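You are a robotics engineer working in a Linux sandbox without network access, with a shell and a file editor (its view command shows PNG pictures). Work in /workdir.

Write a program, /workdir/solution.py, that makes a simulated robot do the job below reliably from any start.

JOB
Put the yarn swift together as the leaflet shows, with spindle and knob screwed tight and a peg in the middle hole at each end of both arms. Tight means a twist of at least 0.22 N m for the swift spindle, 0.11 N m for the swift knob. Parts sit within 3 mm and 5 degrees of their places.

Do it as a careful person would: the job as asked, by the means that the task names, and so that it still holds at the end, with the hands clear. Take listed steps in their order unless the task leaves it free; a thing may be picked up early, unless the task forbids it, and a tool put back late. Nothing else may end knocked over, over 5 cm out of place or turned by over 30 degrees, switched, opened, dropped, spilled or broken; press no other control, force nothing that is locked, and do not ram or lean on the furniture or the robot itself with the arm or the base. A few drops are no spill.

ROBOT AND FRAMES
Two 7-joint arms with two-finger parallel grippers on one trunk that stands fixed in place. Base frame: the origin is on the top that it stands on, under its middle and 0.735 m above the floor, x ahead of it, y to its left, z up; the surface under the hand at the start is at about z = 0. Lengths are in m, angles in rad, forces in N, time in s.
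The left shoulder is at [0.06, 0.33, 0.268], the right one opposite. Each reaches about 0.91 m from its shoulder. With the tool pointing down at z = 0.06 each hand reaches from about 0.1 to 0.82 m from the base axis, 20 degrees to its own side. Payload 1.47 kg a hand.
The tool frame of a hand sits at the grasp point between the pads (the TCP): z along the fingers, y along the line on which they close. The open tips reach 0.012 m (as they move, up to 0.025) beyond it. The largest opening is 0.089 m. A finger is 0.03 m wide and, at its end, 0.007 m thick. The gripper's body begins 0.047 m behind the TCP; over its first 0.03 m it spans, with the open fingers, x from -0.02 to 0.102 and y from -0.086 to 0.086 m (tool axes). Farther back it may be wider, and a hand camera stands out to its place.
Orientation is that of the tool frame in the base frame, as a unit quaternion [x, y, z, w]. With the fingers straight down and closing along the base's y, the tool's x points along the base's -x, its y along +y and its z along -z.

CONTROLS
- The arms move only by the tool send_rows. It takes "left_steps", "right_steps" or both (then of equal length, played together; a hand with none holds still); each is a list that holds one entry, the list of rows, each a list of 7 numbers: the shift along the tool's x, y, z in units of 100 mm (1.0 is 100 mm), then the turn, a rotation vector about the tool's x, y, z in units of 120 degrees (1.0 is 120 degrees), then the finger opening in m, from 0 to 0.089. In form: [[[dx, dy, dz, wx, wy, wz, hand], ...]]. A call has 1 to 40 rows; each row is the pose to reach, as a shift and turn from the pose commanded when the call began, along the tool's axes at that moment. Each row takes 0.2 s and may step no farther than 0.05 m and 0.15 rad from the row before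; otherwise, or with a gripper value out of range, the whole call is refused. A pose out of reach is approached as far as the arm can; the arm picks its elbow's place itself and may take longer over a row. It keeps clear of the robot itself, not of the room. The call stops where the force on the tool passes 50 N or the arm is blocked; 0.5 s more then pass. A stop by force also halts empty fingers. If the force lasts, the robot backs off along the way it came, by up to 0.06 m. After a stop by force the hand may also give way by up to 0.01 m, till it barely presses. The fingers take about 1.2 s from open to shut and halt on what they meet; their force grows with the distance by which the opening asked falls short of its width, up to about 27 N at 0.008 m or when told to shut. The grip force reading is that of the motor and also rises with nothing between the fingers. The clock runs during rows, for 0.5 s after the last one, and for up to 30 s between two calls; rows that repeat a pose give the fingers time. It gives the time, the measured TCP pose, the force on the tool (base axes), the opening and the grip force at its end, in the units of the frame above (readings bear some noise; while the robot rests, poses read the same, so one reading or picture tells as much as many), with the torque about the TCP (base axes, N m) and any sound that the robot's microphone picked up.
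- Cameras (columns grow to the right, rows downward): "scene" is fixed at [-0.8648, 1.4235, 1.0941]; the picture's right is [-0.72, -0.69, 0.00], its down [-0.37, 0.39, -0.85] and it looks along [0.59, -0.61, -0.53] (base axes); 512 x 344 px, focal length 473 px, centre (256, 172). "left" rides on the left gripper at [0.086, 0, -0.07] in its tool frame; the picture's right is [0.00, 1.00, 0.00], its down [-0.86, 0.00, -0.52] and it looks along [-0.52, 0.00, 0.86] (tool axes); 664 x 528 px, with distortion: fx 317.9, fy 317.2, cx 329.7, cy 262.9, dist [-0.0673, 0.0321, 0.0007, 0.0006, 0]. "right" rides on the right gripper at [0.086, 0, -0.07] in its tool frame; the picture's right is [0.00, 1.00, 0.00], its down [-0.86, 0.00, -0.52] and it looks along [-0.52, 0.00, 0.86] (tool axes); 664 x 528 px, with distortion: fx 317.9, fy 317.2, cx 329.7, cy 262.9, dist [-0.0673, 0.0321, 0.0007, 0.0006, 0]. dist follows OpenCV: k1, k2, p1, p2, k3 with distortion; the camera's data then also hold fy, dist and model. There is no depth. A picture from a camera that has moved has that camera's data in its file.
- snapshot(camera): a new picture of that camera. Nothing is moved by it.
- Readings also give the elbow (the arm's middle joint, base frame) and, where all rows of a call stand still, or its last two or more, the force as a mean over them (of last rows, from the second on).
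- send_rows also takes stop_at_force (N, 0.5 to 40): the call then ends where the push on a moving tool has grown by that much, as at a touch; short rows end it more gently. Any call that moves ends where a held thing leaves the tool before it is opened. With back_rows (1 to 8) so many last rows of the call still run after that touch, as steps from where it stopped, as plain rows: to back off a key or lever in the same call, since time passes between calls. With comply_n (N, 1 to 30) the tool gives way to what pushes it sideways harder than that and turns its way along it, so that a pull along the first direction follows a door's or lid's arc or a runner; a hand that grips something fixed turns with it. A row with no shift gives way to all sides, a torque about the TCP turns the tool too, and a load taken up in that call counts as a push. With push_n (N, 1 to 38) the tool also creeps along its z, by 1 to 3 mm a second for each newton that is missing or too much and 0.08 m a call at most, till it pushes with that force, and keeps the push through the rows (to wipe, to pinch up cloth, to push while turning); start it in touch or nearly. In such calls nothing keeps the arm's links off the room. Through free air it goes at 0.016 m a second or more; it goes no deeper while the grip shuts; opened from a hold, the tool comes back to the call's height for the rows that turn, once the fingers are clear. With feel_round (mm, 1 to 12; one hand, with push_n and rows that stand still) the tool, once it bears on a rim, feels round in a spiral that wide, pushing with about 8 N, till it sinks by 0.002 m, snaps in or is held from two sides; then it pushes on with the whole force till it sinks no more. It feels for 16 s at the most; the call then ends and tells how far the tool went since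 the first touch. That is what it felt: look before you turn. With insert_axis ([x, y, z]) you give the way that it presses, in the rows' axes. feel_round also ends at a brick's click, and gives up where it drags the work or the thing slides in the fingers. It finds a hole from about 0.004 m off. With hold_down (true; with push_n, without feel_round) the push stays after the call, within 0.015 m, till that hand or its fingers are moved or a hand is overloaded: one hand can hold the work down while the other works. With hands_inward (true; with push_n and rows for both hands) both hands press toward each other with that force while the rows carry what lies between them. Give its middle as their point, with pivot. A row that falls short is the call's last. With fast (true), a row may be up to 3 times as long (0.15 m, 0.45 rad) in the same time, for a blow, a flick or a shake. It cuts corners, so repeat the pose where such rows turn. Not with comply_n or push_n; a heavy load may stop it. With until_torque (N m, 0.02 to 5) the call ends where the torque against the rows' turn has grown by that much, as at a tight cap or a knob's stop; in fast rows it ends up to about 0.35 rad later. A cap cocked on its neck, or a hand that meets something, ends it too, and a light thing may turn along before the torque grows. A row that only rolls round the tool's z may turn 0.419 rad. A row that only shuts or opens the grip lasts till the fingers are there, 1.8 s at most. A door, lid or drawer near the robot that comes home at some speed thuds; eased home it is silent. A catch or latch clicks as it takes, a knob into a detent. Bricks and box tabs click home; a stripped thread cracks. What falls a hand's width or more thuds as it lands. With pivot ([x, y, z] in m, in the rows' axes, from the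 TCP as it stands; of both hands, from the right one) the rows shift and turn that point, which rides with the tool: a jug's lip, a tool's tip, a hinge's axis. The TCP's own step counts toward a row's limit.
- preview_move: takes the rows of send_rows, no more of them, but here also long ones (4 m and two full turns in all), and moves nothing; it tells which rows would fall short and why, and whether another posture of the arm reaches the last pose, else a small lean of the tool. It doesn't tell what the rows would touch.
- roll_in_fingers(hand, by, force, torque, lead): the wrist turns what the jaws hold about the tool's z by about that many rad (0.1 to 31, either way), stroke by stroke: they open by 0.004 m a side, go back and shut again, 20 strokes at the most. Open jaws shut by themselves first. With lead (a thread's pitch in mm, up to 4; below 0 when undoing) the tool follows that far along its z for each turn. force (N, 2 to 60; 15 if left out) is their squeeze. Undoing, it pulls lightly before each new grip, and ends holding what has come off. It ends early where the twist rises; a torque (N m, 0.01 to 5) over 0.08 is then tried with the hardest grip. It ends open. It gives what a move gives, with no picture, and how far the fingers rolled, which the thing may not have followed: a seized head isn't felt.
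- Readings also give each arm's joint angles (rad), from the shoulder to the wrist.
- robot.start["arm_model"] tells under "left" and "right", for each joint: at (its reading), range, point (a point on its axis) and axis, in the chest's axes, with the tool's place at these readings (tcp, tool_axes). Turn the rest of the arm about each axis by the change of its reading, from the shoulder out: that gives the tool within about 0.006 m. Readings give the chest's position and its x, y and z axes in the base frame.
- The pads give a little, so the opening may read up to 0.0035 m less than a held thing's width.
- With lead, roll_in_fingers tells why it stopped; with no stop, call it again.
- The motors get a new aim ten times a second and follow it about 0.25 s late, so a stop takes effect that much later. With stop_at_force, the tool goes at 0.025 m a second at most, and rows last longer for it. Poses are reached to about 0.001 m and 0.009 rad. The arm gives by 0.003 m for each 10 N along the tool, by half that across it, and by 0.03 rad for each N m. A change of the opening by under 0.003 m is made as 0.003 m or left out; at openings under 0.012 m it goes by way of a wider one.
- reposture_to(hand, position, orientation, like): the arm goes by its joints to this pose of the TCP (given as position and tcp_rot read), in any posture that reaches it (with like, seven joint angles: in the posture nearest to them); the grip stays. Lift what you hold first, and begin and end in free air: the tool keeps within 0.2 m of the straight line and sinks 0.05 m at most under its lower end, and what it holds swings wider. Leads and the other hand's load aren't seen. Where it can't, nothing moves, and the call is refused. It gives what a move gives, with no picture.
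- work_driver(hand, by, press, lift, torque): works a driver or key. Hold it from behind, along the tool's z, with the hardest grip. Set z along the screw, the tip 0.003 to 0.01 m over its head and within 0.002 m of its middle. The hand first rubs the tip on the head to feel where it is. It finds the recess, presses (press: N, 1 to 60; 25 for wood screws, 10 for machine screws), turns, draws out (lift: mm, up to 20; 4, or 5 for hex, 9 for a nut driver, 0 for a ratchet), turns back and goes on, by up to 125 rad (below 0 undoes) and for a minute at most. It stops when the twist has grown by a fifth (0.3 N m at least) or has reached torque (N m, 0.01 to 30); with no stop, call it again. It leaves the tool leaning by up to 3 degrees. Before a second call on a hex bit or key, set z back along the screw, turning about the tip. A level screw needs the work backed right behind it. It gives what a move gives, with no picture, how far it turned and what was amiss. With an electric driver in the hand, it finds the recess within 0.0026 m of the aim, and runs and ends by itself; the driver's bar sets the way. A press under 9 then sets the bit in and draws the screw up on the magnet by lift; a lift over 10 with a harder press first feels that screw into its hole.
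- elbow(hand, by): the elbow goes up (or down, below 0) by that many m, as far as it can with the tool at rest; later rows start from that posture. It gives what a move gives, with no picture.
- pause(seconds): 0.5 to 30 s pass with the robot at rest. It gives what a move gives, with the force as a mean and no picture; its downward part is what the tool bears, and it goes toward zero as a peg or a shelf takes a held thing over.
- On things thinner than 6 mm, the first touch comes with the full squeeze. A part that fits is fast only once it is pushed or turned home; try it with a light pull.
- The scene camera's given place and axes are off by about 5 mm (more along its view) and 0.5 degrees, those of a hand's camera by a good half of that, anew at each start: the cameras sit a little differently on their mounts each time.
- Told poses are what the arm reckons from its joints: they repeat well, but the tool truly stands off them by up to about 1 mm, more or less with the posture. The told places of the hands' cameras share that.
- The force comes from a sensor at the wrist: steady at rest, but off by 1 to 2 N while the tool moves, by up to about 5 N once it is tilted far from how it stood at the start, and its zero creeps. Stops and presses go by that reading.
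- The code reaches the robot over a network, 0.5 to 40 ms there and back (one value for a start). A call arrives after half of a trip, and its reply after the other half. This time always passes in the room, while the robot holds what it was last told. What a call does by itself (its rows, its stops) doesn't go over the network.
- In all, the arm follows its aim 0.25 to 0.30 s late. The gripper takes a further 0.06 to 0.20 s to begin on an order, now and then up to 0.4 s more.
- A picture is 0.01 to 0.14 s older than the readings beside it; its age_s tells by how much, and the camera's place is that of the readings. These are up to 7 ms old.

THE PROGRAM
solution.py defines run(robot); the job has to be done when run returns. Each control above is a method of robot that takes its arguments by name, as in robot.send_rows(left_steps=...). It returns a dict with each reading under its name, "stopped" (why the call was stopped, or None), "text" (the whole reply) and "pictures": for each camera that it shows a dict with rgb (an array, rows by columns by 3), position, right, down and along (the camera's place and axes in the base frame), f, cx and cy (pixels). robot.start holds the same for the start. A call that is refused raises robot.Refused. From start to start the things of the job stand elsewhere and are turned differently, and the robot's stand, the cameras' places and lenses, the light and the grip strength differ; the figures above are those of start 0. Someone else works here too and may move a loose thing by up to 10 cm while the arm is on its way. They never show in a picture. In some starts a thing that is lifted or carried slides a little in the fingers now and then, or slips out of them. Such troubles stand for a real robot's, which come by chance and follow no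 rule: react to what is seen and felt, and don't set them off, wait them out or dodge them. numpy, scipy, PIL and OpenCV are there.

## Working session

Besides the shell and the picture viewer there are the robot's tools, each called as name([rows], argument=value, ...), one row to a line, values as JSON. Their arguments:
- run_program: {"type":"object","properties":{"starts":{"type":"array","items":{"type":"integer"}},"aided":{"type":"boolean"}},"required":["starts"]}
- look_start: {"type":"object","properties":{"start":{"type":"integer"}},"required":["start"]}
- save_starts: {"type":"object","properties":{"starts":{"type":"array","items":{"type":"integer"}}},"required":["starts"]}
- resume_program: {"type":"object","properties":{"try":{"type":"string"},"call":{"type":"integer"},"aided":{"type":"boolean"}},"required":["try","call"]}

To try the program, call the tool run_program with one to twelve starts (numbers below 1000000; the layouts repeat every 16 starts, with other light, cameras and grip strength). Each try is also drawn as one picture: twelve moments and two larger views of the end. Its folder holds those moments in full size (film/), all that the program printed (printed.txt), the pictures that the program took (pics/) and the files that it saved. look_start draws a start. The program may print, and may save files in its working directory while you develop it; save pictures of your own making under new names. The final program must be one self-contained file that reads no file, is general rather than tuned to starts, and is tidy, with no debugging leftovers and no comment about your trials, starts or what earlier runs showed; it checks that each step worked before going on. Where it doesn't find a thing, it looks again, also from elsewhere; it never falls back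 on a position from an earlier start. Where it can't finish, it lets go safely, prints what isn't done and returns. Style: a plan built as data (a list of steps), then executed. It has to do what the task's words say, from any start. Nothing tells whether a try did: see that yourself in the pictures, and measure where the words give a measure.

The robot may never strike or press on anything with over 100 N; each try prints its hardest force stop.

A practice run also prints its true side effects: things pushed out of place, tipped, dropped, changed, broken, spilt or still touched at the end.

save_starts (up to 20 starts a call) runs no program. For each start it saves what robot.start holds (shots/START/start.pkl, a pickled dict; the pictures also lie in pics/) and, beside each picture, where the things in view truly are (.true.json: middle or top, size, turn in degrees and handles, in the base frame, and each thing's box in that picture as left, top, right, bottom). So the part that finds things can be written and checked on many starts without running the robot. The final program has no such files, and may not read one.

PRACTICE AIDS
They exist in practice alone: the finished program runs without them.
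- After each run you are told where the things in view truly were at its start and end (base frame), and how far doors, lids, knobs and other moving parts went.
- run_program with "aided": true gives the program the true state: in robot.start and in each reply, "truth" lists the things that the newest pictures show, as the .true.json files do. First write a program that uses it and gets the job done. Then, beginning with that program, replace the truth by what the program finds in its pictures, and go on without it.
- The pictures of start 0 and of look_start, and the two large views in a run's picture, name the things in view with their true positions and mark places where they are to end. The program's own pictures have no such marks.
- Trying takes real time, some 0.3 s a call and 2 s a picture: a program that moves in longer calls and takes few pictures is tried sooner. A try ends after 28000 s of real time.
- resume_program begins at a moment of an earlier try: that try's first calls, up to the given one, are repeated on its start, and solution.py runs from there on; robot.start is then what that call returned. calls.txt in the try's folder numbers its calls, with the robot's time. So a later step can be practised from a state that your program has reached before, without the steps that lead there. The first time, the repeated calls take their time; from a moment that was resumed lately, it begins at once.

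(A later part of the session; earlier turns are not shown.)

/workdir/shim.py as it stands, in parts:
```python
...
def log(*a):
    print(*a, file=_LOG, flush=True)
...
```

run_program(starts=[75,67,76,77,78,79,80,81,82,83,84,85], aided=true)

```text
start 75: the program ran to its end; ended at 1219 s after 561 calls; force stops 0; side effects: none; picture: runs/042_start75/film.png
truly, at the start (base frame, m): upper swift foot middle [0.348, 0.569, 0.019], turned 103.0 degrees; bearing ring middle [0.181, 0.505, 0.01], turned -74.0 degrees; swift arm middle [0.455, 0.395, 0.018], turned -90.0 degrees; swift arm middle [0.455, -0.095, 0.018], turned -90.0 degrees; swift peg middle [0.34, -0.11, 0.062], turned -90.0 degrees; swift peg middle [0.34, -0.158, 0.062], turned -90.0 degrees; swift peg middle [0.34, -0.206, 0.062], turned -90.0 degrees; swift peg middle [0.34, -0.254, 0.062], turned -90.0 degrees; swift spindle middle [0.288, 0.228, 0.026], turned -5.0 degrees; swift knob middle [0.245, -0.15, 0.021], turned -90.0 degrees; lower swift foot middle [0.34, 0.15, 0.02], turned -90.0 degrees; green work board middle [0.34, 0.15, 0.014], turned -90.0 degrees; yarn swift leaflet middle [0.605, 0.132, 0.133], turned -90.0 degrees
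truly, at the end (base frame, m): upper swift foot middle [0.341, 0.15, 0.02], turned 0.0 degrees; bearing ring middle [0.341, 0.15, 0.085], turned -159.0 degrees; swift arm middle [0.341, 0.15, 0.072], turned -90.0 degrees; swift arm middle [0.341, 0.15, 0.072], turned 0.0 degrees; swift peg middle [0.341, 0.006, 0.115], turned -137.0 degrees; swift peg middle [0.341, 0.295, 0.115], turned -30.0 degrees; swift peg middle [0.449, 0.121, 0.019], turned 109.0 degrees; swift peg middle [0.196, 0.15, 0.115], turned -19.0 degrees; swift spindle middle [0.341, 0.15, 0.057], turned -4.0 degrees; swift knob middle [0.341, 0.15, 0.102], turned 97.0 degrees
put peg 4: the peg 4 slipped out of the left hand
put peg 4: no hand has a free way to the peg 4
put peg 4: no hand has a free way to the peg 4
put peg 4: no hand has a free way to the peg 4
Not done: put peg 4, square arms, inspect
calls 561 shots 132 sim 1219 cpu 180

start 67: the program ran to its end; ended at 1676 s after 836 calls; force stops 0; side effects: none; picture: runs/042_start67/film.png
truly, at the start (base frame, m): upper swift foot middle [0.298, 0.387, 0.018], turned -85.0 degrees; bearing ring middle [0.199, 0.237, 0.013], turned -158.0 degrees; bearing ring middle [0.185, 0.288, 0.011], turned -176.0 degrees; swift arm middle [0.455, 0.195, 0.018], turned -90.0 degrees; swift arm middle [0.455, -0.295, 0.018], turned -90.0 degrees; swift peg middle [0.34, -0.31, 0.062], turned -90.0 degrees; swift peg middle [0.34, -0.358, 0.062], turned -90.0 degrees; swift peg middle [0.34, -0.406, 0.062], turned -90.0 degrees; swift peg middle [0.34, -0.454, 0.062], turned -90.0 degrees; swift spindle middle [0.28, 0.114, 0.026], turned -1.0 degrees; swift knob middle [0.26, -0.351, 0.021], turned 46.0 degrees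; lower swift foot middle [0.34, -0.05, 0.02], turned -90.0 degrees; green work board middle [0.34, -0.05, 0.014], turned -90.0 degrees; yarn swift leaflet middle [0.61, -0.085, 0.133], turned -88.0 degrees
truly, at the end (base frame, m): upper swift foot middle [0.353, -0.044, 0.02], turned 0.0 degrees; bearing ring middle [0.353, -0.044, 0.085], turned -126.0 degrees; swift arm middle [0.353, -0.044, 0.072], turned -36.0 degrees; swift arm middle [0.354, -0.044, 0.072], turned -125.0 degrees; swift peg middle [0.143, -0.306, 0.01], turned 162.0 degrees; swift peg middle [0.165, 0.078, 0.014], turned -70.0 degrees; swift peg middle [0.353, -0.27, 0.019], turned 48.0 degrees; swift peg middle [0.419, -0.217, 0.019], turned -154.0 degrees; swift spindle middle [0.353, -0.044, 0.057], turned 141.0 degrees; swift knob middle [0.353, -0.044, 0.102], turned -15.0 degrees
put peg 4: the peg 4 is not seen in its place
put peg 4: the peg 4 cannot be gripped so that it reaches its place
put peg 4: the peg 4 cannot be gripped so that it reaches its place
put peg 4: the peg 4 cannot be gripped so that it reaches its place
Not done: put peg 4, square arms, inspect
calls 836 shots 155 sim 1676 cpu 244

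start 76: the program ran to its end; ended at 1644 s after 815 calls; force stops 0; side effects: none; picture: runs/042_start76/film.png
truly, at the start (base frame, m): upper swift foot middle [0.214, -0.04, 0.019], turned 130.0 degrees; bearing ring middle [0.175, 0.173, 0.008], turned -121.0 degrees; bearing ring middle [0.127, 0.239, 0.004], turned -175.0 degrees; swift arm middle [0.43, 0.209, 0.018], turned 98.0 degrees; swift arm middle [0.455, -0.395, 0.018], turned -90.0 degrees; swift peg middle [0.34, -0.41, 0.062], turned -90.0 degrees; swift peg middle [0.34, -0.458, 0.062], turned -90.0 degrees; swift peg middle [0.34, -0.506, 0.062], turned -90.0 degrees; swift peg middle [0.34, -0.554, 0.062], turned -90.0 degrees; swift spindle middle [0.293, 0.194, 0.026], turned 8.0 degrees; swift knob middle [0.18, -0.432, 0.017], turned -91.0 degrees; yarn swift leaflet middle [0.614, -0.172, 0.133], turned -89.0 degrees; lower swift foot middle [0.34, -0.15, 0.02], turned -90.0 degrees; green work board middle [0.34, -0.15, 0.014], turned -90.0 degrees
truly, at the end (base frame, m): upper swift foot middle [0.341, -0.143, 0.02], turned 180.0 degrees; bearing ring middle [0.341, -0.143, 0.059], turned -87.0 degrees; bearing ring middle [0.342, -0.143, 0.085], turned -140.0 degrees; swift arm middle [0.342, -0.143, 0.072], turned 80.0 degrees; swift arm middle [0.342, -0.143, 0.072], turned -10.0 degrees; swift peg middle [0.229, -0.023, 0.019], turned 13.0 degrees; swift peg middle [0.387, 0.125, 0.019], turned 173.0 degrees; swift peg middle [0.371, -0.313, 0.019], turned 170.0 degrees; swift peg middle [0.194, -0.088, 0.017], turned 87.0 degrees; swift spindle middle [0.342, -0.143, 0.057], turned 47.0 degrees; swift knob middle [0.342, -0.143, 0.102],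 turned 42.0 degrees
inspect: the peg 1 is not seen in its place
inspect: the peg 1 cannot be gripped so that it reaches its place
inspect: the peg 1 cannot be gripped so that it reaches its place
inspect: the peg 1 cannot be gripped so that it reaches its place
Not done: inspect
calls 815 shots 174 sim 1644 cpu 235

start 77: the program ran to its end; ended at 1315 s after 619 calls; force stops 0; side effects: none; picture: runs/042_start77/film.png
truly, at the start (base frame, m): upper swift foot middle [0.132, 0.069, 0.017], turned -100.0 degrees; bearing ring middle [0.208, 0.328, 0.013], turned 88.0 degrees; swift arm middle [0.351, 0.326, 0.018], turned -90.0 degrees; swift arm middle [0.405, -0.245, 0.018], turned -90.0 degrees; swift peg middle [0.29, -0.26, 0.062], turned -90.0 degrees; swift peg middle [0.29, -0.308, 0.062], turned -90.0 degrees; swift peg middle [0.29, -0.356, 0.062], turned -90.0 degrees; swift peg middle [0.29, -0.404, 0.062], turned -90.0 degrees; swift spindle middle [0.264, 0.323, 0.026], turned -95.0 degrees; swift knob middle [0.195, -0.3, 0.021], turned -90.0 degrees; yarn swift leaflet middle [0.562, 0.025, 0.133], turned -93.0 degrees; lower swift foot middle [0.29, 0.0, 0.02], turned -90.0 degrees; green work board middle [0.29, 0.0, 0.014], turned -90.0 degrees
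truly, at the end (base frame, m): upper swift foot middle [0.29, 0.0, 0.02], turned 0.0 degrees; swift arm middle [0.291, 0.001, 0.072], turned -90.0 degrees; swift arm middle [0.291, 0.001, 0.072], turned 180.0 degrees; swift peg middle [0.291, -0.144, 0.115], turned -108.0 degrees; swift peg middle [0.436, 0.001, 0.115], turned -1.0 degrees; swift peg middle [0.146, 0.002, 0.115], turned 2.0 degrees; swift peg middle [0.292, 0.146, 0.115], turned -82.0 degrees; swift spindle middle [0.29, 0.0, 0.057], turned 13.0 degrees; swift knob middle [0.29, 0.0, 0.102], turned 19.0 degrees
put lower arm: the lower arm slipped out of the left hand
The swift is put together.
calls 619 shots 117 sim 1315 cpu 115

start 78: the program ran to its end; ended at 1131 s after 534 calls; force stops 0; side effects: none; picture: runs/042_start78/film.png
truly, at the start (base frame, m): upper swift foot middle [0.31, 0.451, 0.02], turned 142.0 degrees; bearing ring middle [0.205, 0.59, 0.013], turned 75.0 degrees; swift arm middle [0.455, 0.395, 0.018], turned -90.0 degrees; swift arm middle [0.455, -0.095, 0.018], turned -90.0 degrees; swift peg middle [0.34, -0.11, 0.062], turned -90.0 degrees; swift peg middle [0.34, -0.158, 0.062], turned -90.0 degrees; swift peg middle [0.34, -0.206, 0.062], turned -90.0 degrees; swift peg middle [0.34, -0.254, 0.062], turned -90.0 degrees; swift spindle middle [0.187, 0.254, 0.017], turned -10.0 degrees; swift knob middle [0.245, -0.15, 0.021], turned -90.0 degrees; yarn swift leaflet middle [0.613, 0.168, 0.133], turned -91.0 degrees; lower swift foot middle [0.34, 0.15, 0.02], turned -90.0 degrees; green work board middle [0.34, 0.15, 0.014], turned -90.0 degrees
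truly, at the end (base frame, m): upper swift foot middle [0.34, 0.152, 0.02], turned -180.0 degrees; bearing ring middle [0.341, 0.152, 0.085], turned 32.0 degrees; swift arm middle [0.34, 0.152, 0.072], turned -91.0 degrees; swift arm middle [0.341, 0.151, 0.072], turned -1.0 degrees; swift peg middle [0.342, 0.297, 0.115], turned -42.0 degrees; swift peg middle [0.338, 0.006, 0.115], turned -120.0 degrees; swift peg middle [0.486, 0.149, 0.115], turned -120.0 degrees; swift peg middle [0.195, 0.154, 0.115], turned -20.0 degrees; swift spindle middle [0.34, 0.152, 0.057], turned 141.0 degrees; swift knob middle [0.34, 0.152, 0.102], turned 57.0 degrees
The swift is put together.
calls 534 shots 104 sim 1131 cpu 90

start 79: the program ran to its end; ended at 1294 s after 660 calls; force stops 0; side effects: none; picture: runs/042_start79/film.png
truly, at the start (base frame, m): upper swift foot middle [0.354, 0.211, 0.02], turned -73.0 degrees; bearing ring middle [0.059, 0.249, 0.004], turned 169.0 degrees; bearing ring middle [0.24, 0.366, 0.013], turned 83.0 degrees; swift arm middle [0.455, 0.195, 0.018], turned -90.0 degrees; swift arm middle [0.455, -0.295, 0.018], turned -90.0 degrees; swift peg middle [0.34, -0.31, 0.062], turned -90.0 degrees; swift peg middle [0.34, -0.358, 0.062], turned -90.0 degrees; swift peg middle [0.34, -0.406, 0.062], turned -90.0 degrees; swift peg middle [0.34, -0.454, 0.062], turned -90.0 degrees; swift spindle middle [0.233, -0.01, 0.026], turned 3.0 degrees; swift knob middle [0.298, -0.361, 0.021], turned 79.0 degrees; lower swift foot middle [0.34, -0.05, 0.02], turned -90.0 degrees; yarn swift leaflet middle [0.608, -0.074, 0.133], turned -90.0 degrees; green work board middle [0.34, -0.05, 0.014], turned -90.0 degrees
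truly, at the end (base frame, m): upper swift foot middle [0.34, -0.05, 0.02], turned -179.0 degrees; bearing ring middle [0.34, -0.05, 0.085], turned 167.0 degrees; swift arm middle [0.34, -0.05, 0.072], turned -90.0 degrees; swift arm middle [0.34, -0.05, 0.072], turned 180.0 degrees; swift peg middle [0.195, -0.05, 0.115], turned -11.0 degrees; swift peg middle [0.339, 0.095, 0.115], turned -86.0 degrees; swift peg middle [0.341, -0.195, 0.115], turned -72.0 degrees; swift peg middle [0.485, -0.05, 0.115], turned -149.0 degrees; swift spindle middle [0.34, -0.05, 0.057], turned 123.0 degrees; swift knob middle [0.34, -0.05, 0.102], turned 79.0 degrees
The swift is put together.
calls 660 shots 108 sim 1294 cpu 178

start 80: the program ran to its end; ended at 1216 s after 543 calls; force stops 0; side effects: none; picture: runs/042_start80/film.png
truly, at the start (base frame, m): upper swift foot middle [0.28, 0.614, 0.019], turned -106.0 degrees; bearing ring middle [0.094, 0.521, 0.004], turned 94.0 degrees; bearing ring middle [0.038, 0.538, 0.004], turned -152.0 degrees; swift arm middle [0.394, 0.492, 0.018], turned -84.0 degrees; swift arm middle [0.405, -0.045, 0.018], turned -90.0 degrees; swift peg middle [0.29, -0.06, 0.062], turned -90.0 degrees; swift peg middle [0.29, -0.108, 0.062], turned -90.0 degrees; swift peg middle [0.29, -0.156, 0.062], turned -90.0 degrees; swift peg middle [0.29, -0.204, 0.062], turned -90.0 degrees; swift spindle middle [0.211, 0.286, 0.026], turned -87.0 degrees; swift knob middle [0.232, -0.086, 0.021], turned -77.0 degrees; lower swift foot middle [0.29, 0.2, 0.02], turned -90.0 degrees; yarn swift leaflet middle [0.569, 0.268, 0.133], turned -90.0 degrees; green work board middle [0.29, 0.2, 0.014], turned -90.0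 degrees
truly, at the end (base frame, m): upper swift foot middle [0.29, 0.2, 0.02], turned 180.0 degrees; bearing ring middle [0.29, 0.2, 0.085], turned 81.0 degrees; swift arm middle [0.291, 0.2, 0.072], turned -91.0 degrees; swift arm middle [0.291, 0.2, 0.072], turned -2.0 degrees; swift peg middle [0.146, 0.204, 0.115], turned -122.0 degrees; swift peg middle [0.436, 0.196, 0.115], turned -117.0 degrees; swift peg middle [0.294, 0.345, 0.115], turned -17.0 degrees; swift peg middle [0.287, 0.056, 0.115], turned -118.0 degrees; swift spindle middle [0.29, 0.2, 0.057], turned 176.0 degrees; swift knob middle [0.29, 0.2, 0.102], turned -178.0 degrees
The swift is put together.
calls 543 shots 105 sim 1216 cpu 180

start 81: the program ran to its end; ended at 1155 s after 532 calls; force stops 0; side effects: none; picture: runs/042_start81/film.png
truly, at the start (base frame, m): upper swift foot middle [0.35, 0.376, 0.019], turned 65.0 degrees; bearing ring middle [0.245, 0.327, 0.013], turned 41.0 degrees; bearing ring middle [0.178, 0.334, 0.009], turned -132.0 degrees; swift arm middle [0.455, 0.195, 0.018], turned -90.0 degrees; swift arm middle [0.455, -0.295, 0.018], turned -90.0 degrees; swift peg middle [0.34, -0.31, 0.062], turned -90.0 degrees; swift peg middle [0.34, -0.358, 0.062], turned -90.0 degrees; swift peg middle [0.34, -0.406, 0.062], turned -90.0 degrees; swift peg middle [0.34, -0.454, 0.062], turned -90.0 degrees; swift spindle middle [0.214, 0.096, 0.026], turned -78.0 degrees; swift knob middle [0.244, -0.331, 0.021], turned -78.0 degrees; lower swift foot middle [0.34, -0.05, 0.02], turned -90.0 degrees; green work board middle [0.34, -0.05, 0.014], turned -90.0 degrees; yarn swift leaflet middle [0.616, -0.146, 0.133], turned -92.0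 degrees
truly, at the end (base frame, m): upper swift foot middle [0.34, -0.05, 0.02], turned 0.0 degrees; bearing ring middle [0.34, -0.05, 0.085], turned -127.0 degrees; swift arm middle [0.341, -0.05, 0.072], turned -90.0 degrees; swift arm middle [0.341, -0.05, 0.072], turned 180.0 degrees; swift peg middle [0.486, -0.051, 0.115], turned 1.0 degrees; swift peg middle [0.34, 0.095, 0.115], turned -89.0 degrees; swift peg middle [0.34, -0.196, 0.115], turned -74.0 degrees; swift peg middle [0.195, -0.05, 0.115], turned 16.0 degrees; swift spindle middle [0.34, -0.05, 0.057], turned 159.0 degrees; swift knob middle [0.34, -0.05, 0.102], turned 44.0 degrees
The swift is put together.
calls 532 shots 104 sim 1155 cpu 156

start 82: the program ran to its end; ended at 1016 s after 497 calls; force stops 0; side effects: none; picture: runs/042_start82/film.png
truly, at the start (base frame, m): upper swift foot middle [0.192, 0.233, 0.02], turned -88.0 degrees; bearing ring middle [0.158, 0.517, 0.013], turned -175.0 degrees; bearing ring middle [0.037, 0.532, 0.004], turned 64.0 degrees; swift arm middle [0.363, 0.5, 0.018], turned -82.0 degrees; swift arm middle [0.405, -0.045, 0.018], turned -90.0 degrees; swift peg middle [0.29, -0.06, 0.062], turned -90.0 degrees; swift peg middle [0.29, -0.108, 0.062], turned -90.0 degrees; swift peg middle [0.29, -0.156, 0.062], turned -90.0 degrees; swift peg middle [0.29, -0.204, 0.062], turned -90.0 degrees; swift spindle middle [0.265, 0.505, 0.026], turned 170.0 degrees; swift knob middle [0.212, -0.082, 0.021], turned 158.0 degrees; yarn swift leaflet middle [0.564, 0.216, 0.133], turned -92.0 degrees; lower swift foot middle [0.29, 0.2, 0.02], turned -90.0 degrees; green work board middle [0.29, 0.2, 0.014], turned -90.0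 degrees
truly, at the end (base frame, m): upper swift foot middle [0.292, 0.199, 0.02], turned 0.0 degrees; bearing ring middle [0.292, 0.199, 0.085], turned 57.0 degrees; swift arm middle [0.292, 0.2, 0.072], turned -91.0 degrees; swift arm middle [0.292, 0.2, 0.072], turned 0.0 degrees; swift peg middle [0.147, 0.2, 0.115], turned -113.0 degrees; swift peg middle [0.438, 0.199, 0.115], turned -114.0 degrees; swift peg middle [0.294, 0.345, 0.115], turned -31.0 degrees; swift peg middle [0.291, 0.055, 0.115], turned -119.0 degrees; swift spindle middle [0.292, 0.199, 0.057], turned -121.0 degrees; swift knob middle [0.292, 0.199, 0.102], turned 34.0 degrees
The swift is put together.
calls 497 shots 99 sim 1016 cpu 75

start 83: the program ran to its end; ended at 1196 s after 656 calls; force stops 0; side effects: none; picture: runs/042_start83/film.png
truly, at the start (base frame, m): upper swift foot middle [0.298, 0.387, 0.018], turned -85.0 degrees; bearing ring middle [0.199, 0.237, 0.013], turned -158.0 degrees; bearing ring middle [0.185, 0.288, 0.011], turned -176.0 degrees; swift arm middle [0.455, 0.195, 0.018], turned -90.0 degrees; swift arm middle [0.455, -0.295, 0.018], turned -90.0 degrees; swift peg middle [0.34, -0.31, 0.062], turned -90.0 degrees; swift peg middle [0.34, -0.358, 0.062], turned -90.0 degrees; swift peg middle [0.34, -0.406, 0.062], turned -90.0 degrees; swift peg middle [0.34, -0.454, 0.062], turned -90.0 degrees; swift spindle middle [0.28, 0.114, 0.026], turned -1.0 degrees; swift knob middle [0.26, -0.351, 0.021], turned 46.0 degrees; yarn swift leaflet middle [0.61, -0.085, 0.133], turned -88.0 degrees; lower swift foot middle [0.34, -0.05, 0.02], turned -90.0 degrees; green work board middle [0.34, -0.05, 0.014], turned -90.0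 degrees
truly, at the end (base frame, m): upper swift foot middle [0.339, -0.05, 0.02], turned 0.0 degrees; bearing ring middle [0.339, -0.05, 0.085], turned -132.0 degrees; swift arm middle [0.34, -0.049, 0.072], turned -90.0 degrees; swift arm middle [0.339, -0.05, 0.072], turned -180.0 degrees; swift peg middle [0.194, -0.05, 0.115], turned -3.0 degrees; swift peg middle [0.338, 0.095, 0.115], turned -87.0 degrees; swift peg middle [0.484, -0.049, 0.115], turned -147.0 degrees; swift spindle middle [0.339, -0.05, 0.057], turned 141.0 degrees; swift knob middle [0.339, -0.05, 0.102], turned 111.0 degrees
The swift is put together.
calls 656 shots 106 sim 1196 cpu 105

start 84: the program ran to its end; ended at 1140 s after 531 calls; force stops 0; side effects: none; picture: runs/042_start84/film.png
truly, at the start (base frame, m): upper swift foot middle [0.401, 0.27, 0.02], turned -89.0 degrees; bearing ring middle [0.172, 0.353, 0.004], turned -43.0 degrees; swift arm middle [0.455, 0.295, 0.018], turned -90.0 degrees; swift arm middle [0.455, -0.195, 0.018], turned -90.0 degrees; swift peg middle [0.34, -0.21, 0.062], turned -90.0 degrees; swift peg middle [0.34, -0.258, 0.062], turned -90.0 degrees; swift peg middle [0.34, -0.306, 0.062], turned -90.0 degrees; swift peg middle [0.34, -0.354, 0.062], turned -90.0 degrees; swift spindle middle [0.194, 0.178, 0.026], turned -160.0 degrees; swift knob middle [0.232, -0.228, 0.021], turned -117.0 degrees; lower swift foot middle [0.34, 0.05, 0.02], turned -90.0 degrees; green work board middle [0.34, 0.05, 0.014], turned -90.0 degrees; yarn swift leaflet middle [0.612, 0.068, 0.133], turned -87.0 degrees
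truly, at the end (base frame, m): upper swift foot middle [0.341, 0.049, 0.02], turned 0.0 degrees; swift arm middle [0.342, 0.049, 0.072], turned -91.0 degrees; swift arm middle [0.342, 0.049, 0.072], turned 179.0 degrees; swift peg middle [0.344, 0.194, 0.115], turned -28.0 degrees; swift peg middle [0.197, 0.052, 0.115], turned -15.0 degrees; swift peg middle [0.487, 0.047, 0.115], turned -15.0 degrees; swift peg middle [0.34, -0.095, 0.115], turned -89.0 degrees; swift knob middle [0.342, 0.049, 0.102], turned 55.0 degrees
The swift is put together.
calls 531 shots 105 sim 1140 cpu 102

start 85: the program ran to its end; ended at 1264 s after 597 calls; force stops 0; side effects: none; picture: runs/042_start85/film.png
truly, at the start (base frame, m): upper swift foot middle [0.355, 0.25, 0.02], turned -90.0 degrees; bearing ring middle [0.187, 0.291, 0.012], turned -20.0 degrees; bearing ring middle [0.259, 0.365, 0.013], turned -84.0 degrees; swift arm middle [0.426, 0.245, 0.018], turned -85.0 degrees; swift arm middle [0.455, -0.295, 0.018], turned -90.0 degrees; swift peg middle [0.34, -0.31, 0.062], turned -90.0 degrees; swift peg middle [0.34, -0.358, 0.062], turned -90.0 degrees; swift peg middle [0.34, -0.406, 0.062], turned -90.0 degrees; swift peg middle [0.34, -0.454, 0.062], turned -90.0 degrees; swift spindle middle [0.111, 0.081, 0.017], turned -138.0 degrees; swift knob middle [0.245, -0.35, 0.021], turned -90.0 degrees; yarn swift leaflet middle [0.608, -0.044, 0.133], turned -90.0 degrees; lower swift foot middle [0.34, -0.05, 0.02], turned -90.0 degrees; green work board middle [0.34, -0.05, 0.014], turned -90.0 degrees
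truly, at the end (base frame, m): upper swift foot middle [0.34, -0.049, 0.02], turned 0.0 degrees; bearing ring middle [0.34, -0.049, 0.085], turned -17.0 degrees; swift arm middle [0.341, -0.049, 0.072], turned -90.0 degrees; swift arm middle [0.341, -0.049, 0.072], turned 180.0 degrees; swift peg middle [0.196, -0.048, 0.115], turned -13.0 degrees; swift peg middle [0.341, 0.096, 0.115], turned -88.0 degrees; swift peg middle [0.34, -0.193, 0.115], turned -83.0 degrees; swift peg middle [0.486, -0.05, 0.115], turned 22.0 degrees; swift spindle middle [0.34, -0.049, 0.057], turned 124.0 degrees; swift knob middle [0.34, -0.049, 0.102], turned 151.0 degrees
put upper ring: no hand has a free way to the upper ring
The swift is put together.
calls 597 shots 113 sim 1264 cpu 107
```

```bash
cd /workdir && cp -r src src_042; awk '/^=== put peg 4/{p=1} p' runs/042_start67/log.txt | grep -v "      M " | sed 's/ J\[.*\] / /; s/ T \[[^]]*\]//' | cut -c1-200 | head -75
```

```text
=== put peg 4
    first_in_reach to the peg 4: R [0.31, -0.42, 0.1, -3.14, 0.0, 0.0] c0.50 0.038  0.0s
      #467 1003s send r n17  [ 340.7 -453.5  153.5] w32.4 F [ 0.5  0.3 -0.1] 
      #468 1004s send r n1  [ 340.7 -453.5  153.5] w37.5 F [ 0.6  0.3 -0.2] 
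      #469 shot 86 right
    locate ('peg 4', 'q0.96', '(341.2 -454.8 27.0 y-2.9 t0.0)', 'err [ 1.2 -0.8 -0.5] true [0.34, -0.454, 0.062] y-90 t0') 0.1s
    first_in_reach to the peg 4: R [0.31, -0.42, 0.1, -3.14, 0.0, 0.0] c0.02 0.038  0.0s
      #471 1006s send r n3  [ 340.8 -455.2  153.4] w37.5 F [ 0.5  0.4 -0.7] 
      #472 1009s send r n13 {'stop_at_force': 5} [ 340.8 -454.9  103. ] w37.5 F [ 0.4  0.3 -0.3] 
      #473 shot 87 right
      #474 1010s send r n1  [ 340.7 -454.8  102.8] w19.1 F [0.5 0.4 0.1] 
    close_on ('peg 4', 'sh0.76', '(340.1 -454.3 26.8 y-3.0 t0.0)', 'err [ 0.1 -0.3 -0.7] true [0.34, -0.454, 0.062] y-90 t0', 'grip', '(-0.8 -0.0 76.0 y-21.1 t180.0)') 0.1s
      #475 1012s send r n7  [ 341.  -455.2  123.2] w19.1 F [ 1.   0.3 -0.5] 
    first_in_reach to the place of the peg 4: R [0.51, 0.58, 0.16, -5.13, 0.0, -0.0] c0.25   0.0s
      #477 1017s send r n20  [484.6 -49.3 203.7] w19.1 F [ 1.1  0.1 -0.3] 
      preview: left hand would fall short: row 13, 14, 15, 16, 17, 18, 19, 20, 21, 22, 23, 24, 25, 26 (row 13: the arm would meet the other arm; short by 0.018 m and 0.0 rad; no clear posture reaches 
      preview: left hand would fall short: row 13, 14, 15, 16, 17, 18, 19, 20, 21, 22, 23, 24, 25 (row 13: the arm would meet the other arm; short by 0.018 m and 0.0 rad; no clear posture reaches the 
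      preview: left hand would fall short: row 13, 14, 15, 16, 17, 18, 19, 20, 21, 22, 23, 24, 25, 26, 27 (row 13: the arm would meet the other arm; short by 0.018 m and 0.0 rad; no clear posture reac
      preview: left hand would fall short: row 13, 14, 15, 16, 17, 18, 19, 20, 21, 22, 23, 24 (row 13: the arm would meet the other arm; short by 0.018 m and 0.0 rad; no clear posture reaches the last
      preview: left hand would fall short: row 13, 14, 15, 16, 17, 18, 19, 20, 21, 22, 23, 24, 25, 26, 27, 28 (row 13: the arm would meet the other arm; short by 0.018 m and 0.0 rad; no clear posture 
      preview: left hand would fall short: row 13, 14, 15, 16, 17, 18, 19, 20, 21, 22, 23 (row 13: the arm would meet the other arm; short by 0.018 m and 0.0 rad; no clear posture reaches the last pos
      preview: left hand would fall short: row 13, 14, 15, 16, 17, 18, 19, 20, 21, 22, 23, 24, 25, 26, 27, 28, 29 (row 13: the arm would meet the other arm; short by 0.018 m and 0.0 rad; no clear post
      preview: left hand would fall short: row 13, 14, 15, 16, 17, 18, 19, 20, 21, 22 (row 13: the arm would meet the other arm; short by 0.018 m and 0.0 rad; no clear posture reaches the last pose fr
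      preview: left hand would fall short: row 13, 14, 15, 16, 17, 18, 19, 20, 21, 22, 23, 24, 25, 26, 27, 28, 29, 30 (row 13: the arm would meet the other arm; short by 0.018 m and 0.0 rad; no clear 
      preview: left hand would fall short: row 26, 27, 28, 29, 30, 31, 32 (row 26: the arm would meet the other arm; short by 0.011 m and 0.017 rad; no clear posture reaches the last pose from here; i
      preview: left hand would fall short: row 29, 30, 31, 32, 33, 34, 35 (row 29: the arm would meet the other arm; short by 0.025 m and 0.087 rad; no clear posture reaches the last pose from here; i
      preview: left hand would fall short: row 25, 26, 27, 28, 29, 30 (row 25: the arm would meet the other arm; short by 0.017 m and 0.017 rad; no clear posture reaches the last pose from here; it do
      preview: left hand would fall short: row 16, 17, 18, 19 (row 16: the arm would meet the other arm; short by 0.031 m and 0.122 rad; no clear posture reaches the last pose from here; it does with 
      preview: left hand would fall short: row 25, 26, 27, 28, 29, 30, 31, 32 (row 25: the arm would meet the other arm; short by 0.018 m and 0.017 rad; no clear posture reaches the last pose from her
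      preview: left hand would fall short: row 16, 17, 18, 19, 20 (row 16: the arm would meet the other arm; short by 0.007 m and 0.035 rad; no clear posture reaches the last pose from here; it does w
      preview: left hand would fall short: row 25, 26, 27, 28, 29, 30, 31, 32 (row 25: the arm would meet the other arm; short by 0.018 m and 0.017 rad; no clear posture reaches the last pose from her
      preview: left hand would fall short: row 17, 18, 19, 20, 21 (row 17: the arm would meet the other arm; short by 0.013 m and 0.052 rad; no clear posture reaches the last pose from here; it does w
      preview: left hand would fall short: row 25, 26, 27, 28, 29, 30, 31, 32 (row 25: the arm would meet the other arm; short by 0.018 m and 0.0 rad; no clear posture reaches the last pose from here;
      preview: left hand would fall short: row 18, 19, 20, 21, 22 (row 18: the arm would meet the other arm; short by 0.018 m and 0.087 rad; no clear posture reaches the last pose from here; it does w
      preview: left hand would fall short: row 26, 27, 28, 29, 30, 31, 32, 33 (row 26: the arm would meet the other arm; short by 0.011 m and 0.0 rad; no clear posture reaches the last pose from here;
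      preview: left hand would fall short: row 19, 20, 21, 22, 23 (row 19: the arm would meet the other arm; short by 0.023 m and 0.122 rad; no clear posture reaches the last pose from here; it does w
      preview: left hand would fall short: row 26, 27, 28, 29, 30, 31, 32, 33 (row 26: the arm would meet the other arm; short by 0.012 m and 0.0 rad; no clear posture reaches the last pose from here;
      preview: left hand would fall short: row 20, 21, 22, 23, 24 (row 20: the arm would meet the other arm; short by 0.028 m and 0.14 rad; no clear posture reaches the last pose from here; it does wi
      preview: left hand would fall short: row 13, 14, 15, 16, 17, 18, 19, 20, 21, 22, 23, 24, 25, 26, 27 (row 13: the arm would meet the other arm; short by 0.018 m and 0.0 rad; another posture of th
      preview: left hand would fall short: row 13, 14, 15, 16, 17, 18, 19, 20, 21, 22, 23, 24, 25, 26, 27 (row 13: the arm would meet the other arm; short by 0.018 m and 0.0 rad; no clear posture reac
      preview: left hand would fall short: row 13, 14, 15, 16, 17, 18, 19, 20, 21, 22, 23, 24, 25, 26 (row 13: the arm would meet the other arm; short by 0.018 m and 0.0 rad; another posture of the ar
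      preview: left hand would fall short: row 13, 14, 15, 16, 17, 18, 19, 20, 21, 22, 23, 24, 25, 26 (row 13: the arm would meet the other arm; short by 0.018 m and 0.0 rad; no clear posture reaches 
      preview: left hand would fall short: row 29, 30, 31, 32 (row 29: the arm would meet the other arm; short by 0.006 m and 0.017 rad; another posture of the arm reaches the last pose)
      preview: left hand would fall short: row 13, 14, 15, 16, 17, 18, 19, 20, 21, 22, 23, 24, 25, 26, 27, 28 (row 13: the arm would meet the other arm; short by 0.017 m and 0.0 rad; no clear posture 
      preview: left hand would fall short: row 13, 14, 15, 16, 17, 18, 19, 20, 21, 22, 23, 24, 25 (row 13: the arm would meet the other arm; short by 0.018 m and 0.0 rad; another posture of the arm re
      preview: left hand would fall short: row 13, 14, 15, 16, 17, 18, 19, 20, 21, 22, 23, 24, 25 (row 13: the arm would meet the other arm; short by 0.018 m and 0.0 rad; no clear posture reaches the 
      preview: left hand would fall short: row 13, 14, 15, 16, 17, 18, 19, 20, 21, 22, 23, 24, 25, 26, 27, 28, 29 (row 13: the arm would meet the other arm; short by 0.019 m and 0.0 rad; another postu
      preview: left hand would fall short: row 13, 14, 15, 16, 17, 18, 19, 20, 21, 22, 23, 24 (row 13: the arm would meet the other arm; short by 0.018 m and 0.0 rad; another posture of the arm reache
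      preview: left hand would fall short: row 13, 14, 15, 16, 17, 18, 19, 20, 21, 22, 23, 24 (row 13: the arm would meet the other arm; short by 0.018 m and 0.0 rad; no clear posture reaches the last
      preview: left hand would fall short: row 13, 14, 15, 16, 17, 18, 19, 20, 21, 22, 23, 24, 25, 26, 27, 28, 29, 30 (row 13: the arm would meet the other arm; short by 0.019 m and 0.0 rad; another p
      preview: left hand would fall short: row 13, 14, 15, 16, 17, 18, 19, 20, 21, 22, 23 (row 13: the arm would meet the other arm; short by 0.017 m and 0.0 rad; another posture of the arm reaches th
      preview: left hand would fall short: row 13, 14, 15, 16, 17, 18, 19, 20, 21, 22, 23 (row 13: the arm would meet the other arm; short by 0.018 m and 0.0 rad; no clear posture reaches the last pos
      preview: left hand would fall short: row 13, 14, 15, 16, 17, 18, 19, 20, 21, 22, 23, 24, 25, 26, 27, 28, 29, 30, 31 (row 13: the arm would meet the other arm; short by 0.058 m and 0.0 rad; anoth
      preview: left hand would fall short: row 13, 14, 15, 16, 17, 18, 19, 20, 21, 22 (row 13: the arm would meet the other arm; short by 0.017 m and 0.0 rad; another posture of the arm reaches the la
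      preview: left hand would fall short: row 13, 14, 15, 16, 17, 18, 19, 20, 21, 22 (row 13: the arm would meet the other arm; short by 0.019 m and 0.0 rad; no clear posture reaches the last pose fr
      preview: left hand would fall short: row 18, 19, 20 (row 18: the arm would meet the other arm; short by 0.034 m and 0.122 rad; another posture of the arm reaches the last pose)
      preview: left hand would fall short: row 13, 14, 15, 16, 17, 18, 19, 20, 21, 22, 23, 24, 25, 26, 27, 28, 29, 30, 31, 32 (row 13: the arm would meet the other arm; short by 0.055 m and 0.0 rad; n
      preview: left hand would fall short: row 25, 26, 27, 28, 29, 30, 31, 32 (row 25: the arm would meet the other arm; short by 0.026 m and 0.035 rad; another posture of the arm reaches the last pos
      preview: left hand would fall short: row 27, 28, 29, 30 (row 27: the arm would meet the other arm; short by 0.04 m and 0.052 rad; another posture of the arm reaches the last pose)
      preview: left hand would fall short: row 13, 14, 15, 16, 17, 18, 19, 20, 21, 22, 23, 24, 25, 26, 27, 28, 29, 30, 31, 32, 33 (row 13: the arm would meet the other arm; short by 0.019 m and 0.0 ra
      preview: left hand would fall short: row 13, 14, 15, 16, 17, 18, 19, 20, 21, 22, 23, 24, 25, 26, 27, 28, 29, 30, 31, 32, 33 (row 13: the arm would meet the other arm; short by 0.017 m and 0.0 ra
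      preview: left hand would fall short: row 25, 26, 27, 28, 29, 30, 31, 32 (row 25: the arm would meet the other arm; short by 0.026 m and 0.017 rad; no clear posture reaches the last pose from her
      preview: left hand would fall short: row 27, 28, 29, 30, 31 (row 27: the arm would meet the other arm; short by 0.032 m and 0.035 rad; another posture of the arm reaches the last pose)
      preview: left hand would fall short: row 19, 20, 21, 22, 23 (row 19: the arm would meet the other arm; short by 0.014 m and 0.052 rad; no clear posture reaches the last pose from here; it does w
      preview: left hand would fall short: row 18, 19, 20, 21, 22, 23 (row 18: the arm would meet the other arm; short by 0.021 m and 0.087 rad; another posture of the arm reaches the last pose)
      preview: left hand would fall short: row 27, 28, 29, 30, 31 (row 27: the arm would meet the other arm; short by 0.028 m and 0.017 rad; another posture of the arm reaches the last pose)
      preview: left hand would fall short: row 13, 14, 15, 16, 17, 18, 19, 20, 21, 22, 23, 24, 25, 26, 27, 28, 29, 30, 31, 32, 33, 34, 35 (row 13: the arm would meet the other arm; short by 0.018 m an
      preview: left hand would fall short: row 19, 20, 21, 22, 23, 24 (row 19: the arm would meet the other arm; short by 0.012 m and 0.052 rad; another posture of the arm reaches the last pose)
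      preview: left hand would fall short: row 13, 14, 15, 16, 17, 18, 19, 20, 21, 22, 23, 24, 25, 26, 27, 28, 29 (row 13: the arm would meet the other arm; short by 0.017 m and 0.0 rad; no clear post
      preview: left hand would fall short: row 27, 28, 29, 30, 31, 32 (row 27: the arm would meet the other arm; short by 0.024 m and 0.017 rad; another posture of the arm reaches the last pose)
      preview: left hand would fall short: row 13, 14, 15, 16, 17, 18, 19, 20, 21, 22, 23, 24, 25, 26, 27, 28, 29, 30, 31, 32, 33, 34, 35, 36 (row 13: the arm would meet the other arm; short by 0.056 
      preview: left hand would fall short: row 20, 21, 22, 23, 24, 25 (row 20: the arm would meet the other arm; short by 0.015 m and 0.07 rad; another posture of the arm reaches the last pose)
      preview: left hand would fall short: row 13, 14, 15, 16, 17, 18, 19, 20, 21, 22, 23, 24, 25, 26, 27, 28, 29, 30, 31 (row 13: the arm would meet the other arm; short by 0.017 m and 0.0 rad; no cl
      preview: left hand would fall short: row 13, 14, 15, 16, 17, 18, 19, 20, 21, 22, 23, 24, 25, 26, 27, 28, 29, 30 (row 13: the arm would meet the other arm; short by 0.017 m and 0.0 rad; no clear 
      preview: left hand would fall short: row 27, 28, 29, 30, 31 (row 27: the arm would meet the other arm; short by 0.018 m and 0.017 rad; another posture of the arm reaches the last pose)
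```

```bash
cd /workdir && cat > L.sh <<'EOF'
#!/bin/bash
# L.sh RUN 'start regex' N [brief]
awk "/$2/{p=1} p" runs/$1/log.txt | grep -v "      M " | awk '/preview:/{n++;last=$0;next} {if(n){sub(/.*\(row/,"(row",last);print "      [" n " previews] " substr(last,1,70);n=0} print}' | sed 's/ J\[[^]]*\] / /; s/ T \[[^]]*\]//; s/^     //; s/stop_at_force/saf/' | { if [ -n "$4" ]; then grep -v '^ #[0-9]* [0-9]*s '; else cat; fi; } | cut -c1-${W:-200} | head -$3
EOF
chmod +x L.sh; ./L.sh 042_start67 '#477 ' 48
```

```text
 #477 1017s send r n20  [484.6 -49.3 203.7] w19.1 F [ 1.1  0.1 -0.3] 
 [66 previews] (row 23: the arm would meet the other arm; short by 0.011 m and 0.052 
    first_in_reach to hold the peg 3: L [0.41, -1.23, 0.16, -3.15, -0.0, -0.42] c0.92 0.038  5.3s
 #545 1028s send l n22  [397.3 150.1 216.8] w32.9 F [-0.4 -0.4  0. ] 
 #546 1031s send l n13  [195.7 -53.2 208.6] w32.9 F [-0.4 -0.5 -0.5] 
 #547 1032s send l n1  [195.7 -53.2 208.5] w37.5 F [-0.6 -0.4 -0.6] 
 #548 shot 88 left
    sight_swift ('sh0.80', [('lower foot', '0.35', '(341.0 -50.6 9.0 y-88.7 t0.0)'), ('lower arm', '0.87', '(341.0 -50.6 63.4 y-89.2 t0.0)'), ('upper arm', '0.99', '(341.0 -50.6 63.4 y0.8 t0.0)')], 'e
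 #549 1036s send l n3  [196.6 -54.  208.6] w37.5 F [-0.4 -0.5 -0.3] 
 #550 1039s send l n13 {'saf': 5} [196.7 -54.2 158.3] w37.5 F [-0.3 -0.6 -0.3] 
 #551 shot 89 left
 #552 1040s send l n1  [196.7 -54.3 158.3] w19.1 F [-0.3 -0.6 -0.2] 
    close_on ('peg 3', 'sh0.82', '(195.8 -52.3 81.2 y0.8 t0.1)', 'err [ 0.8 -0.4  0.7] true [0.195, -0.052, 0.115] y12 t0', 'grip', '(-33.2 0.0 69.7 y-73.3 t156.0)') 0.1s
    hold_peg ('left', array([-0.3, -0.6, -0.2])) 8.3s
 #553 shot 90 right
    sight_load ('sh0.29 q0.29', 'grip', '(-2.4 0.2 79.9 y-20.7 t179.0)', 'err [-0.9  2.9 -4.7] true [0.485, -0.049, 0.163] y-146 t1') 6.2s
    sight_swift ('sh0.83', [('lower foot', '0.81', '(340.8 -50.7 9.0 y-88.9 t0.0)'), ('lower arm', '0.99', '(340.8 -50.7 63.4 y-89.1 t0.0)'), ('upper arm', '0.82', '(340.8 -50.7 63.4 y0.7 t0.0)')], 'e
 #554 1049s send r n5  [486.7 -52.9 181.8] w19.1 F [ 0.7  0.3 -0.4] 
 #555 1052s send r n24 {'saf': 3} [487.  -52.4 172.3] w19.1 F [ 0.7  0.1 -0.5] stopped in row 13 (right hand): TOUCH
 #556 1054s send r n9  [486.8 -52.9 171.3] w19.1 F [ 0.9 -0.1  1.8] 
 #557 1057s send r n12  [487.1 -52.7 171. ] w19.1 F [0.  0.1 3.2] 
 #558 1061s send r n15  [487.8 -53.1 170.9] w19.1 F [0.3 0.  2.9] 
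 #559 1064s send r n14  [487.3 -52.7 170.9] w19.1 F [-0.2  0.1  2.7] 
 #560 1067s send r n12  [486.7 -52.9 171.5] w19.1 F [0.8 0.5 2.1] 
 #561 1070s send r n12  [487.7 -52.9 170.9] w19.1 F [-0.4  0.5  2.9] 
 #562 1074s send r n16  [488.4 -53.3 171.3] w19.1 F [-0.2  0.1  1.6] 
 #563 1078s send r n20  [489.1 -53.2 170.9] w19.1 F [-0.1  0.1  3.1] 
 #564 1083s send r n20  [488.7 -53.  171.1] w19.1 F [0.3 0.2 2.2] 
 #565 1086s send r n16  [487.4 -53.2 171. ] w19.1 F [-0.3  0.2  2.5] 
 #566 1090s send r n13  [487. -53. 171.] w19.1 F [0.6 0.3 2.4] 
 #567 1090s send r n2  [486.9 -53.2 171.4] w19.1 F [0.8 0.4 1.5] 
    feel_in (False, 'over floor 10.1', 'free', array([ 1.1,  0.1, -0.3])) 0.1s
    enter_peg (False, 'over floor 10.1', 'free', array([ 1.1,  0.1, -0.3])) 0.1s
 #568 1092s send r n6  [487.4 -53.2 186.8] w19.1 F [ 0.9  0.4 -0.4] 
    first_in_reach to the place of the peg 4: R [0.51, 0.58, 0.16, -5.11, 0.01, -0.01] c0.16   0.0s
 #570 1094s send r n5  [486.7 -52.5 207.5] w19.1 F [ 1.2  0.6 -0.8] 
 #571 shot 91 right
    sight_load ('sh0.87 q0.87', 'grip', '(-2.9 -0.3 79.7 y-20.7 t178.9)', 'err [-1.   2.7 -4.7] true [0.487, -0.051, 0.167] y-146 t1') 0.2s
    sight_swift ('sh0.85', [('lower foot', '0.99', '(340.5 -50.6 9.0 y-89.2 t0.0)'), ('lower arm', '0.99', '(340.5 -50.6 63.4 y-88.8 t0.0)'), ('upper arm', '0.81', '(340.5 -50.6 63.4 y0.7 t0.0)')], 'e
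 #572 1096s send r n5  [487.  -52.8 181.1] w19.1 F [ 0.7  0.4 -0.3] 
 #573 1100s send r n24 {'saf': 3} [487.3 -52.4 170.6] w19.1 F [0.9 0.5 0.6] stopped in row 14 (right hand): TOUCH
 #574 1102s send r n9  [487.2 -53.3 170.1] w19.1 F [1.2 0.7 2.6] 
 #575 1105s send r n12  [487.5 -53.2 169.6] w19.1 F [-1.2 -0.2  0.4] 
 #576 1108s send r n15  [488.3 -53.3 169. ] w19.1 F [-1.4  0.4 -0.8] 
 #577 1109s send r n2  [488.2 -53.4 169.1] w19.1 F [-0.8  0.5 -0.5] 
 #578 1112s send r n12 {'saf': 3} [487.6 -53.2 158.3] w19.1 F [ 0.7  0.5 -0.3] 
 #579 1113s send r n2  [487.6 -53.1 158.4] w19.1 F [ 0.8  0.4 -0.7] 
    feel_in (True, 'over floor -2.7', 'free', array([ 1.2,  0.6, -0.8])) 0.0s
```

```bash
cd /workdir && ./L.sh 042_start67 '#579 ' 60 b; cat sh.py; python sh.py 042_start67 87:90:"peg 4" 90:90:"peg 4" 91:90:"peg 4"
```

```text
    feel_in (True, 'over floor -2.7', 'free', array([ 1.2,  0.6, -0.8])) 0.0s
    enter_peg (True, 'over floor -2.7', 'free', array([ 1.2,  0.6, -0.8])) 0.0s
 #584 shot 92 right
    sight_swift ('sh0.85', [('lower foot', '0.86', '(347.6 -45.5 9.0 y-89.5 t0.0)'), ('lower arm', '0.95', '(347.6 -45.5 63.4 y-75.1 t0.0)'), ('upper arm', '0.80', '(347.6 -45.5 63.4 y16.6 t0.0)')], '
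    in_place ('peg 4', False, 'sh0.00', 'd0.0', '(486.5 -4.0 81.4 y16.6 t0.0)', 'err [20.5 -9.  97.9] true [0.466, 0.005, 0.018] y-110 t89') 0.1s
 #588 shot 93 right
 #590 shot 94 right
    sight_swift ('sh0.90', [('lower foot', '0.94', '(353.5 -43.9 9.0 y-90.1 t0.0)'), ('lower arm', '0.96', '(353.5 -43.9 63.4 y-35.8 t0.0)'), ('upper arm', '0.83', '(353.5 -43.9 63.4 y54.6 t0.0)')], '
    in_place ('peg 4', False, 'sh0.06', 'd0.7', '(437.7 73.7 81.4 y54.6 t0.7)', 'err [-28.   68.4  97.9] true [0.466, 0.005, 0.018] y-110 t89') 0.1s
  !! the peg 4 is not seen in its place
 #592 shot 95 right
 #594 shot 96 right
    sight_swift ('sh0.88', [('lower foot', '0.95', '(353.0 -44.5 9.0 y-90.1 t0.0)'), ('lower arm', '0.89', '(353.0 -44.5 63.4 y-35.7 t0.0)'), ('upper arm', '0.84', '(353.0 -44.5 63.4 y54.6 t0.0)')], '
 #600 shot 97 left
 #602 shot 98 left
    sight_swift ('sh0.93', [('lower foot', '0.96', '(353.6 -44.6 9.0 y-90.4 t0.0)'), ('lower arm', '0.99', '(353.6 -44.6 63.4 y-35.8 t0.0)'), ('upper arm', '0.88', '(353.6 -44.6 63.4 y54.7 t0.0)')], '
    in_place ('peg 1', False, 'sh0.00', 'd0.1', '(235.9 40.2 81.4 y-35.8 t0.0)', 'err [ 70.9 -36.8 101.9] true [0.165, 0.077, 0.014] y-69 t83') 0.1s
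 #607 shot 99 right
 #609 shot 100 right
    sight_swift ('sh0.93', [('lower foot', '0.96', '(353.9 -44.4 9.0 y-90.4 t0.0)'), ('lower arm', '0.89', '(353.9 -44.4 63.4 y-35.7 t0.0)'), ('upper arm', '0.96', '(353.9 -44.4 63.4 y54.6 t0.0)')], '
    in_place ('peg 2', False, 'sh0.00', 'd0.1', '(471.5 -129.1 81.4 y-35.7 t0.0)', 'err [   5.5 -134.1   97.9] true [0.466, 0.005, 0.018] y-110 t89') 0.1s
 #611 shot 101 right
 #613 shot 102 right
    sight_swift ('sh0.95', [('lower foot', '0.91', '(353.5 -44.8 9.0 y-90.2 t0.0)'), ('lower arm', '0.95', '(353.5 -44.8 63.4 y-35.8 t0.0)'), ('upper arm', '0.97', '(353.5 -44.8 63.4 y54.7 t0.0)')], '
    in_place ('peg 3', False, 'sh0.02', 'd0.4', '(270.0 -163.1 81.4 y54.7 t0.1)', 'err [-82.9 106.9  96.9] true [0.353, -0.27, 0.019] y48 t90') 0.1s
 #618 shot 103 left
 #620 shot 104 left
    search ('peg 1', None) 17.1s
 #622 shot 105 left
 #624 shot 106 left
 #626 shot 107 left
 #628 shot 108 left
 #632 shot 109 right
 #634 shot 110 right
 #636 shot 111 right
 #638 shot 112 right
    search ('peg 1', ('q1.00', '(326.6 -246.6 18.9 y48.5 t90.0)', 'err [-0.8  0.3 -0.1] true [0.353, -0.27, 0.019] y48 t90')) 21.3s
 #640 shot 113 right
 #642 shot 114 right
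 #644 shot 115 right
 #646 shot 116 right
    search ('peg 2', ('q0.90', '(499.7 -6.0 18.9 y72.7 t90.0)', 'err [ 0.8 -0.7  0.9] true [0.466, 0.005, 0.018] y-110 t89')) 14.7s
 #653 shot 117 left
 #655 shot 118 left
 #660 shot 119 right
 #662 shot 120 right
    search ('peg 3', ('q0.78', '(131.2 -340.6 9.9 y161.3 t90.0)', 'err [-0.7 -1.9 -0.1] true [0.143, -0.306, 0.01] y162 t90')) 19.1s
 #664 shot 121 right
 #666 shot 122 right
=== STEP 18r1 call 666
=== put peg 4
    first_in_reach to the peg 4: L [0.46, -0.6, 0.16, -3.14, 0.0, 0.0] c0.50 0.038  0.1s
 #673 shot 123 left
    search ('peg 4', ('q0.67', '(396.2 49.9 27.2 y0.3 t10.1)', 'err [-63.8  45.2  43.1] true [0.466, 0.005, 0.018] y-110 t89')) 10.2s
    locate ('peg 4', 'q0.10', '(396.2 49.9 27.2 y0.3 t10.1)', 'err [-63.8  45.2  43.1] true [0.466, 0.005, 0.018] y-110 t89') 11.6s
  ! first_in_reach no hand has a free way to the peg 4
    first_in_reach to the peg 4: R [0.52, 0.7, 0.04, -1.01, 0.35, 0.22] c7.62 0.038 INDIRECT 0.1s
 #681 shot 124 right
    locate ('peg 4', 'q1.00', '(499.9 -5.6 16.1 y120.6 t86.5)', 'err [ 1.  -0.4  0.2] true [0.466, 0.005, 0.018] y-110 t89') 0.1s
    first_in_reach to the peg 4: R [0.52, 0.7, 0.04, -1.0, 0.35, 0.23] c6.90 0.038 INDIRECT 0.0s
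"""sh.py RUN idx[:r:k]... : logged shots with the believed parts (blue on edge / red not)"""
from dev import *
import _all
def load_shots(run):
    S=pickle.load(open(f'/workdir/runs/{run}/shots.pkl','rb'))
    for s in S:
        if s['pic']['rgb'].ndim<3: s['pic']['rgb']=cv2.imdecode(s['pic']['rgb'],1)
    return S
def vw(s): return View(s['pic'],s['mount'].copy(),s['tcp'],s['w'])
def parts_of(d):
    P={n:Part(n,PARTS.get(n,RACK),T) for n,(T,m) in d.items() if T is not None}
    for n,(T,m) in d.items():
        if m is True: m=next((x.on for x in PLAN if x.part==n),'board')
        if m and n in P: P[n].base=P.get(m,P[n])
    return P
def marked(view,parts,scale=1,gamma=0.75):
    im=draw(view,[],scale,gamma=gamma);S=[silhouettes(view,p) for p in parts]
    for k,p in enumerate(parts):
        o=outline(view,p,S[k],[s for j,g in enumerate(S) if j!=k for s in g])
        if o and len(o[0])>2:
            px=view.project(o[0]);off,st=find_edges(view,px,o[1],o[2],o[4],2)
            for u,a,b in zip(px,off,st): cv2.circle(im,tuple(((u+0.5)*scale-0.5).round().astype(int)),0 if scale<2 else 1,(0,80,255) if abs(a)<1.3 and b>4 else (255,255,0) if b<=4 else (255,0,255),-1)
    return im
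if __name__=='__main__':
    S=load_shots(sys.argv[1]);ims=[]
    for a in sys.argv[2:]:
        a=a.split(':');i=int(a[0]);s=S[i];v=vw(s);P=parts_of(s.get('after',s['before']))
        if len(a)>1:
            r=int(a[1]);k=max(1,round(300/r));im=marked(v,list(P.values()),k)
            c=v.project(P[a[2].replace('_',' ')].middle if len(a)>2 else apply(s['tcp'],[(0,0,0.035)])[0]).round().astype(int);u=min(max(c[0],r),664-r);w=min(max(c[1],r),528-r)
            im=im[(w-r)*k:(w+r)*k,(u-r)*k:(u+r)*k].copy()
        else: im=marked(v,list(P.values()))
        cv2.putText(im,str(i),(5,22),0,0.7,(255,255,255),2);ims.append(im)
    sheet(ims,cols=min(3,len(ims)) if len(ims)!=4 else 2)
```

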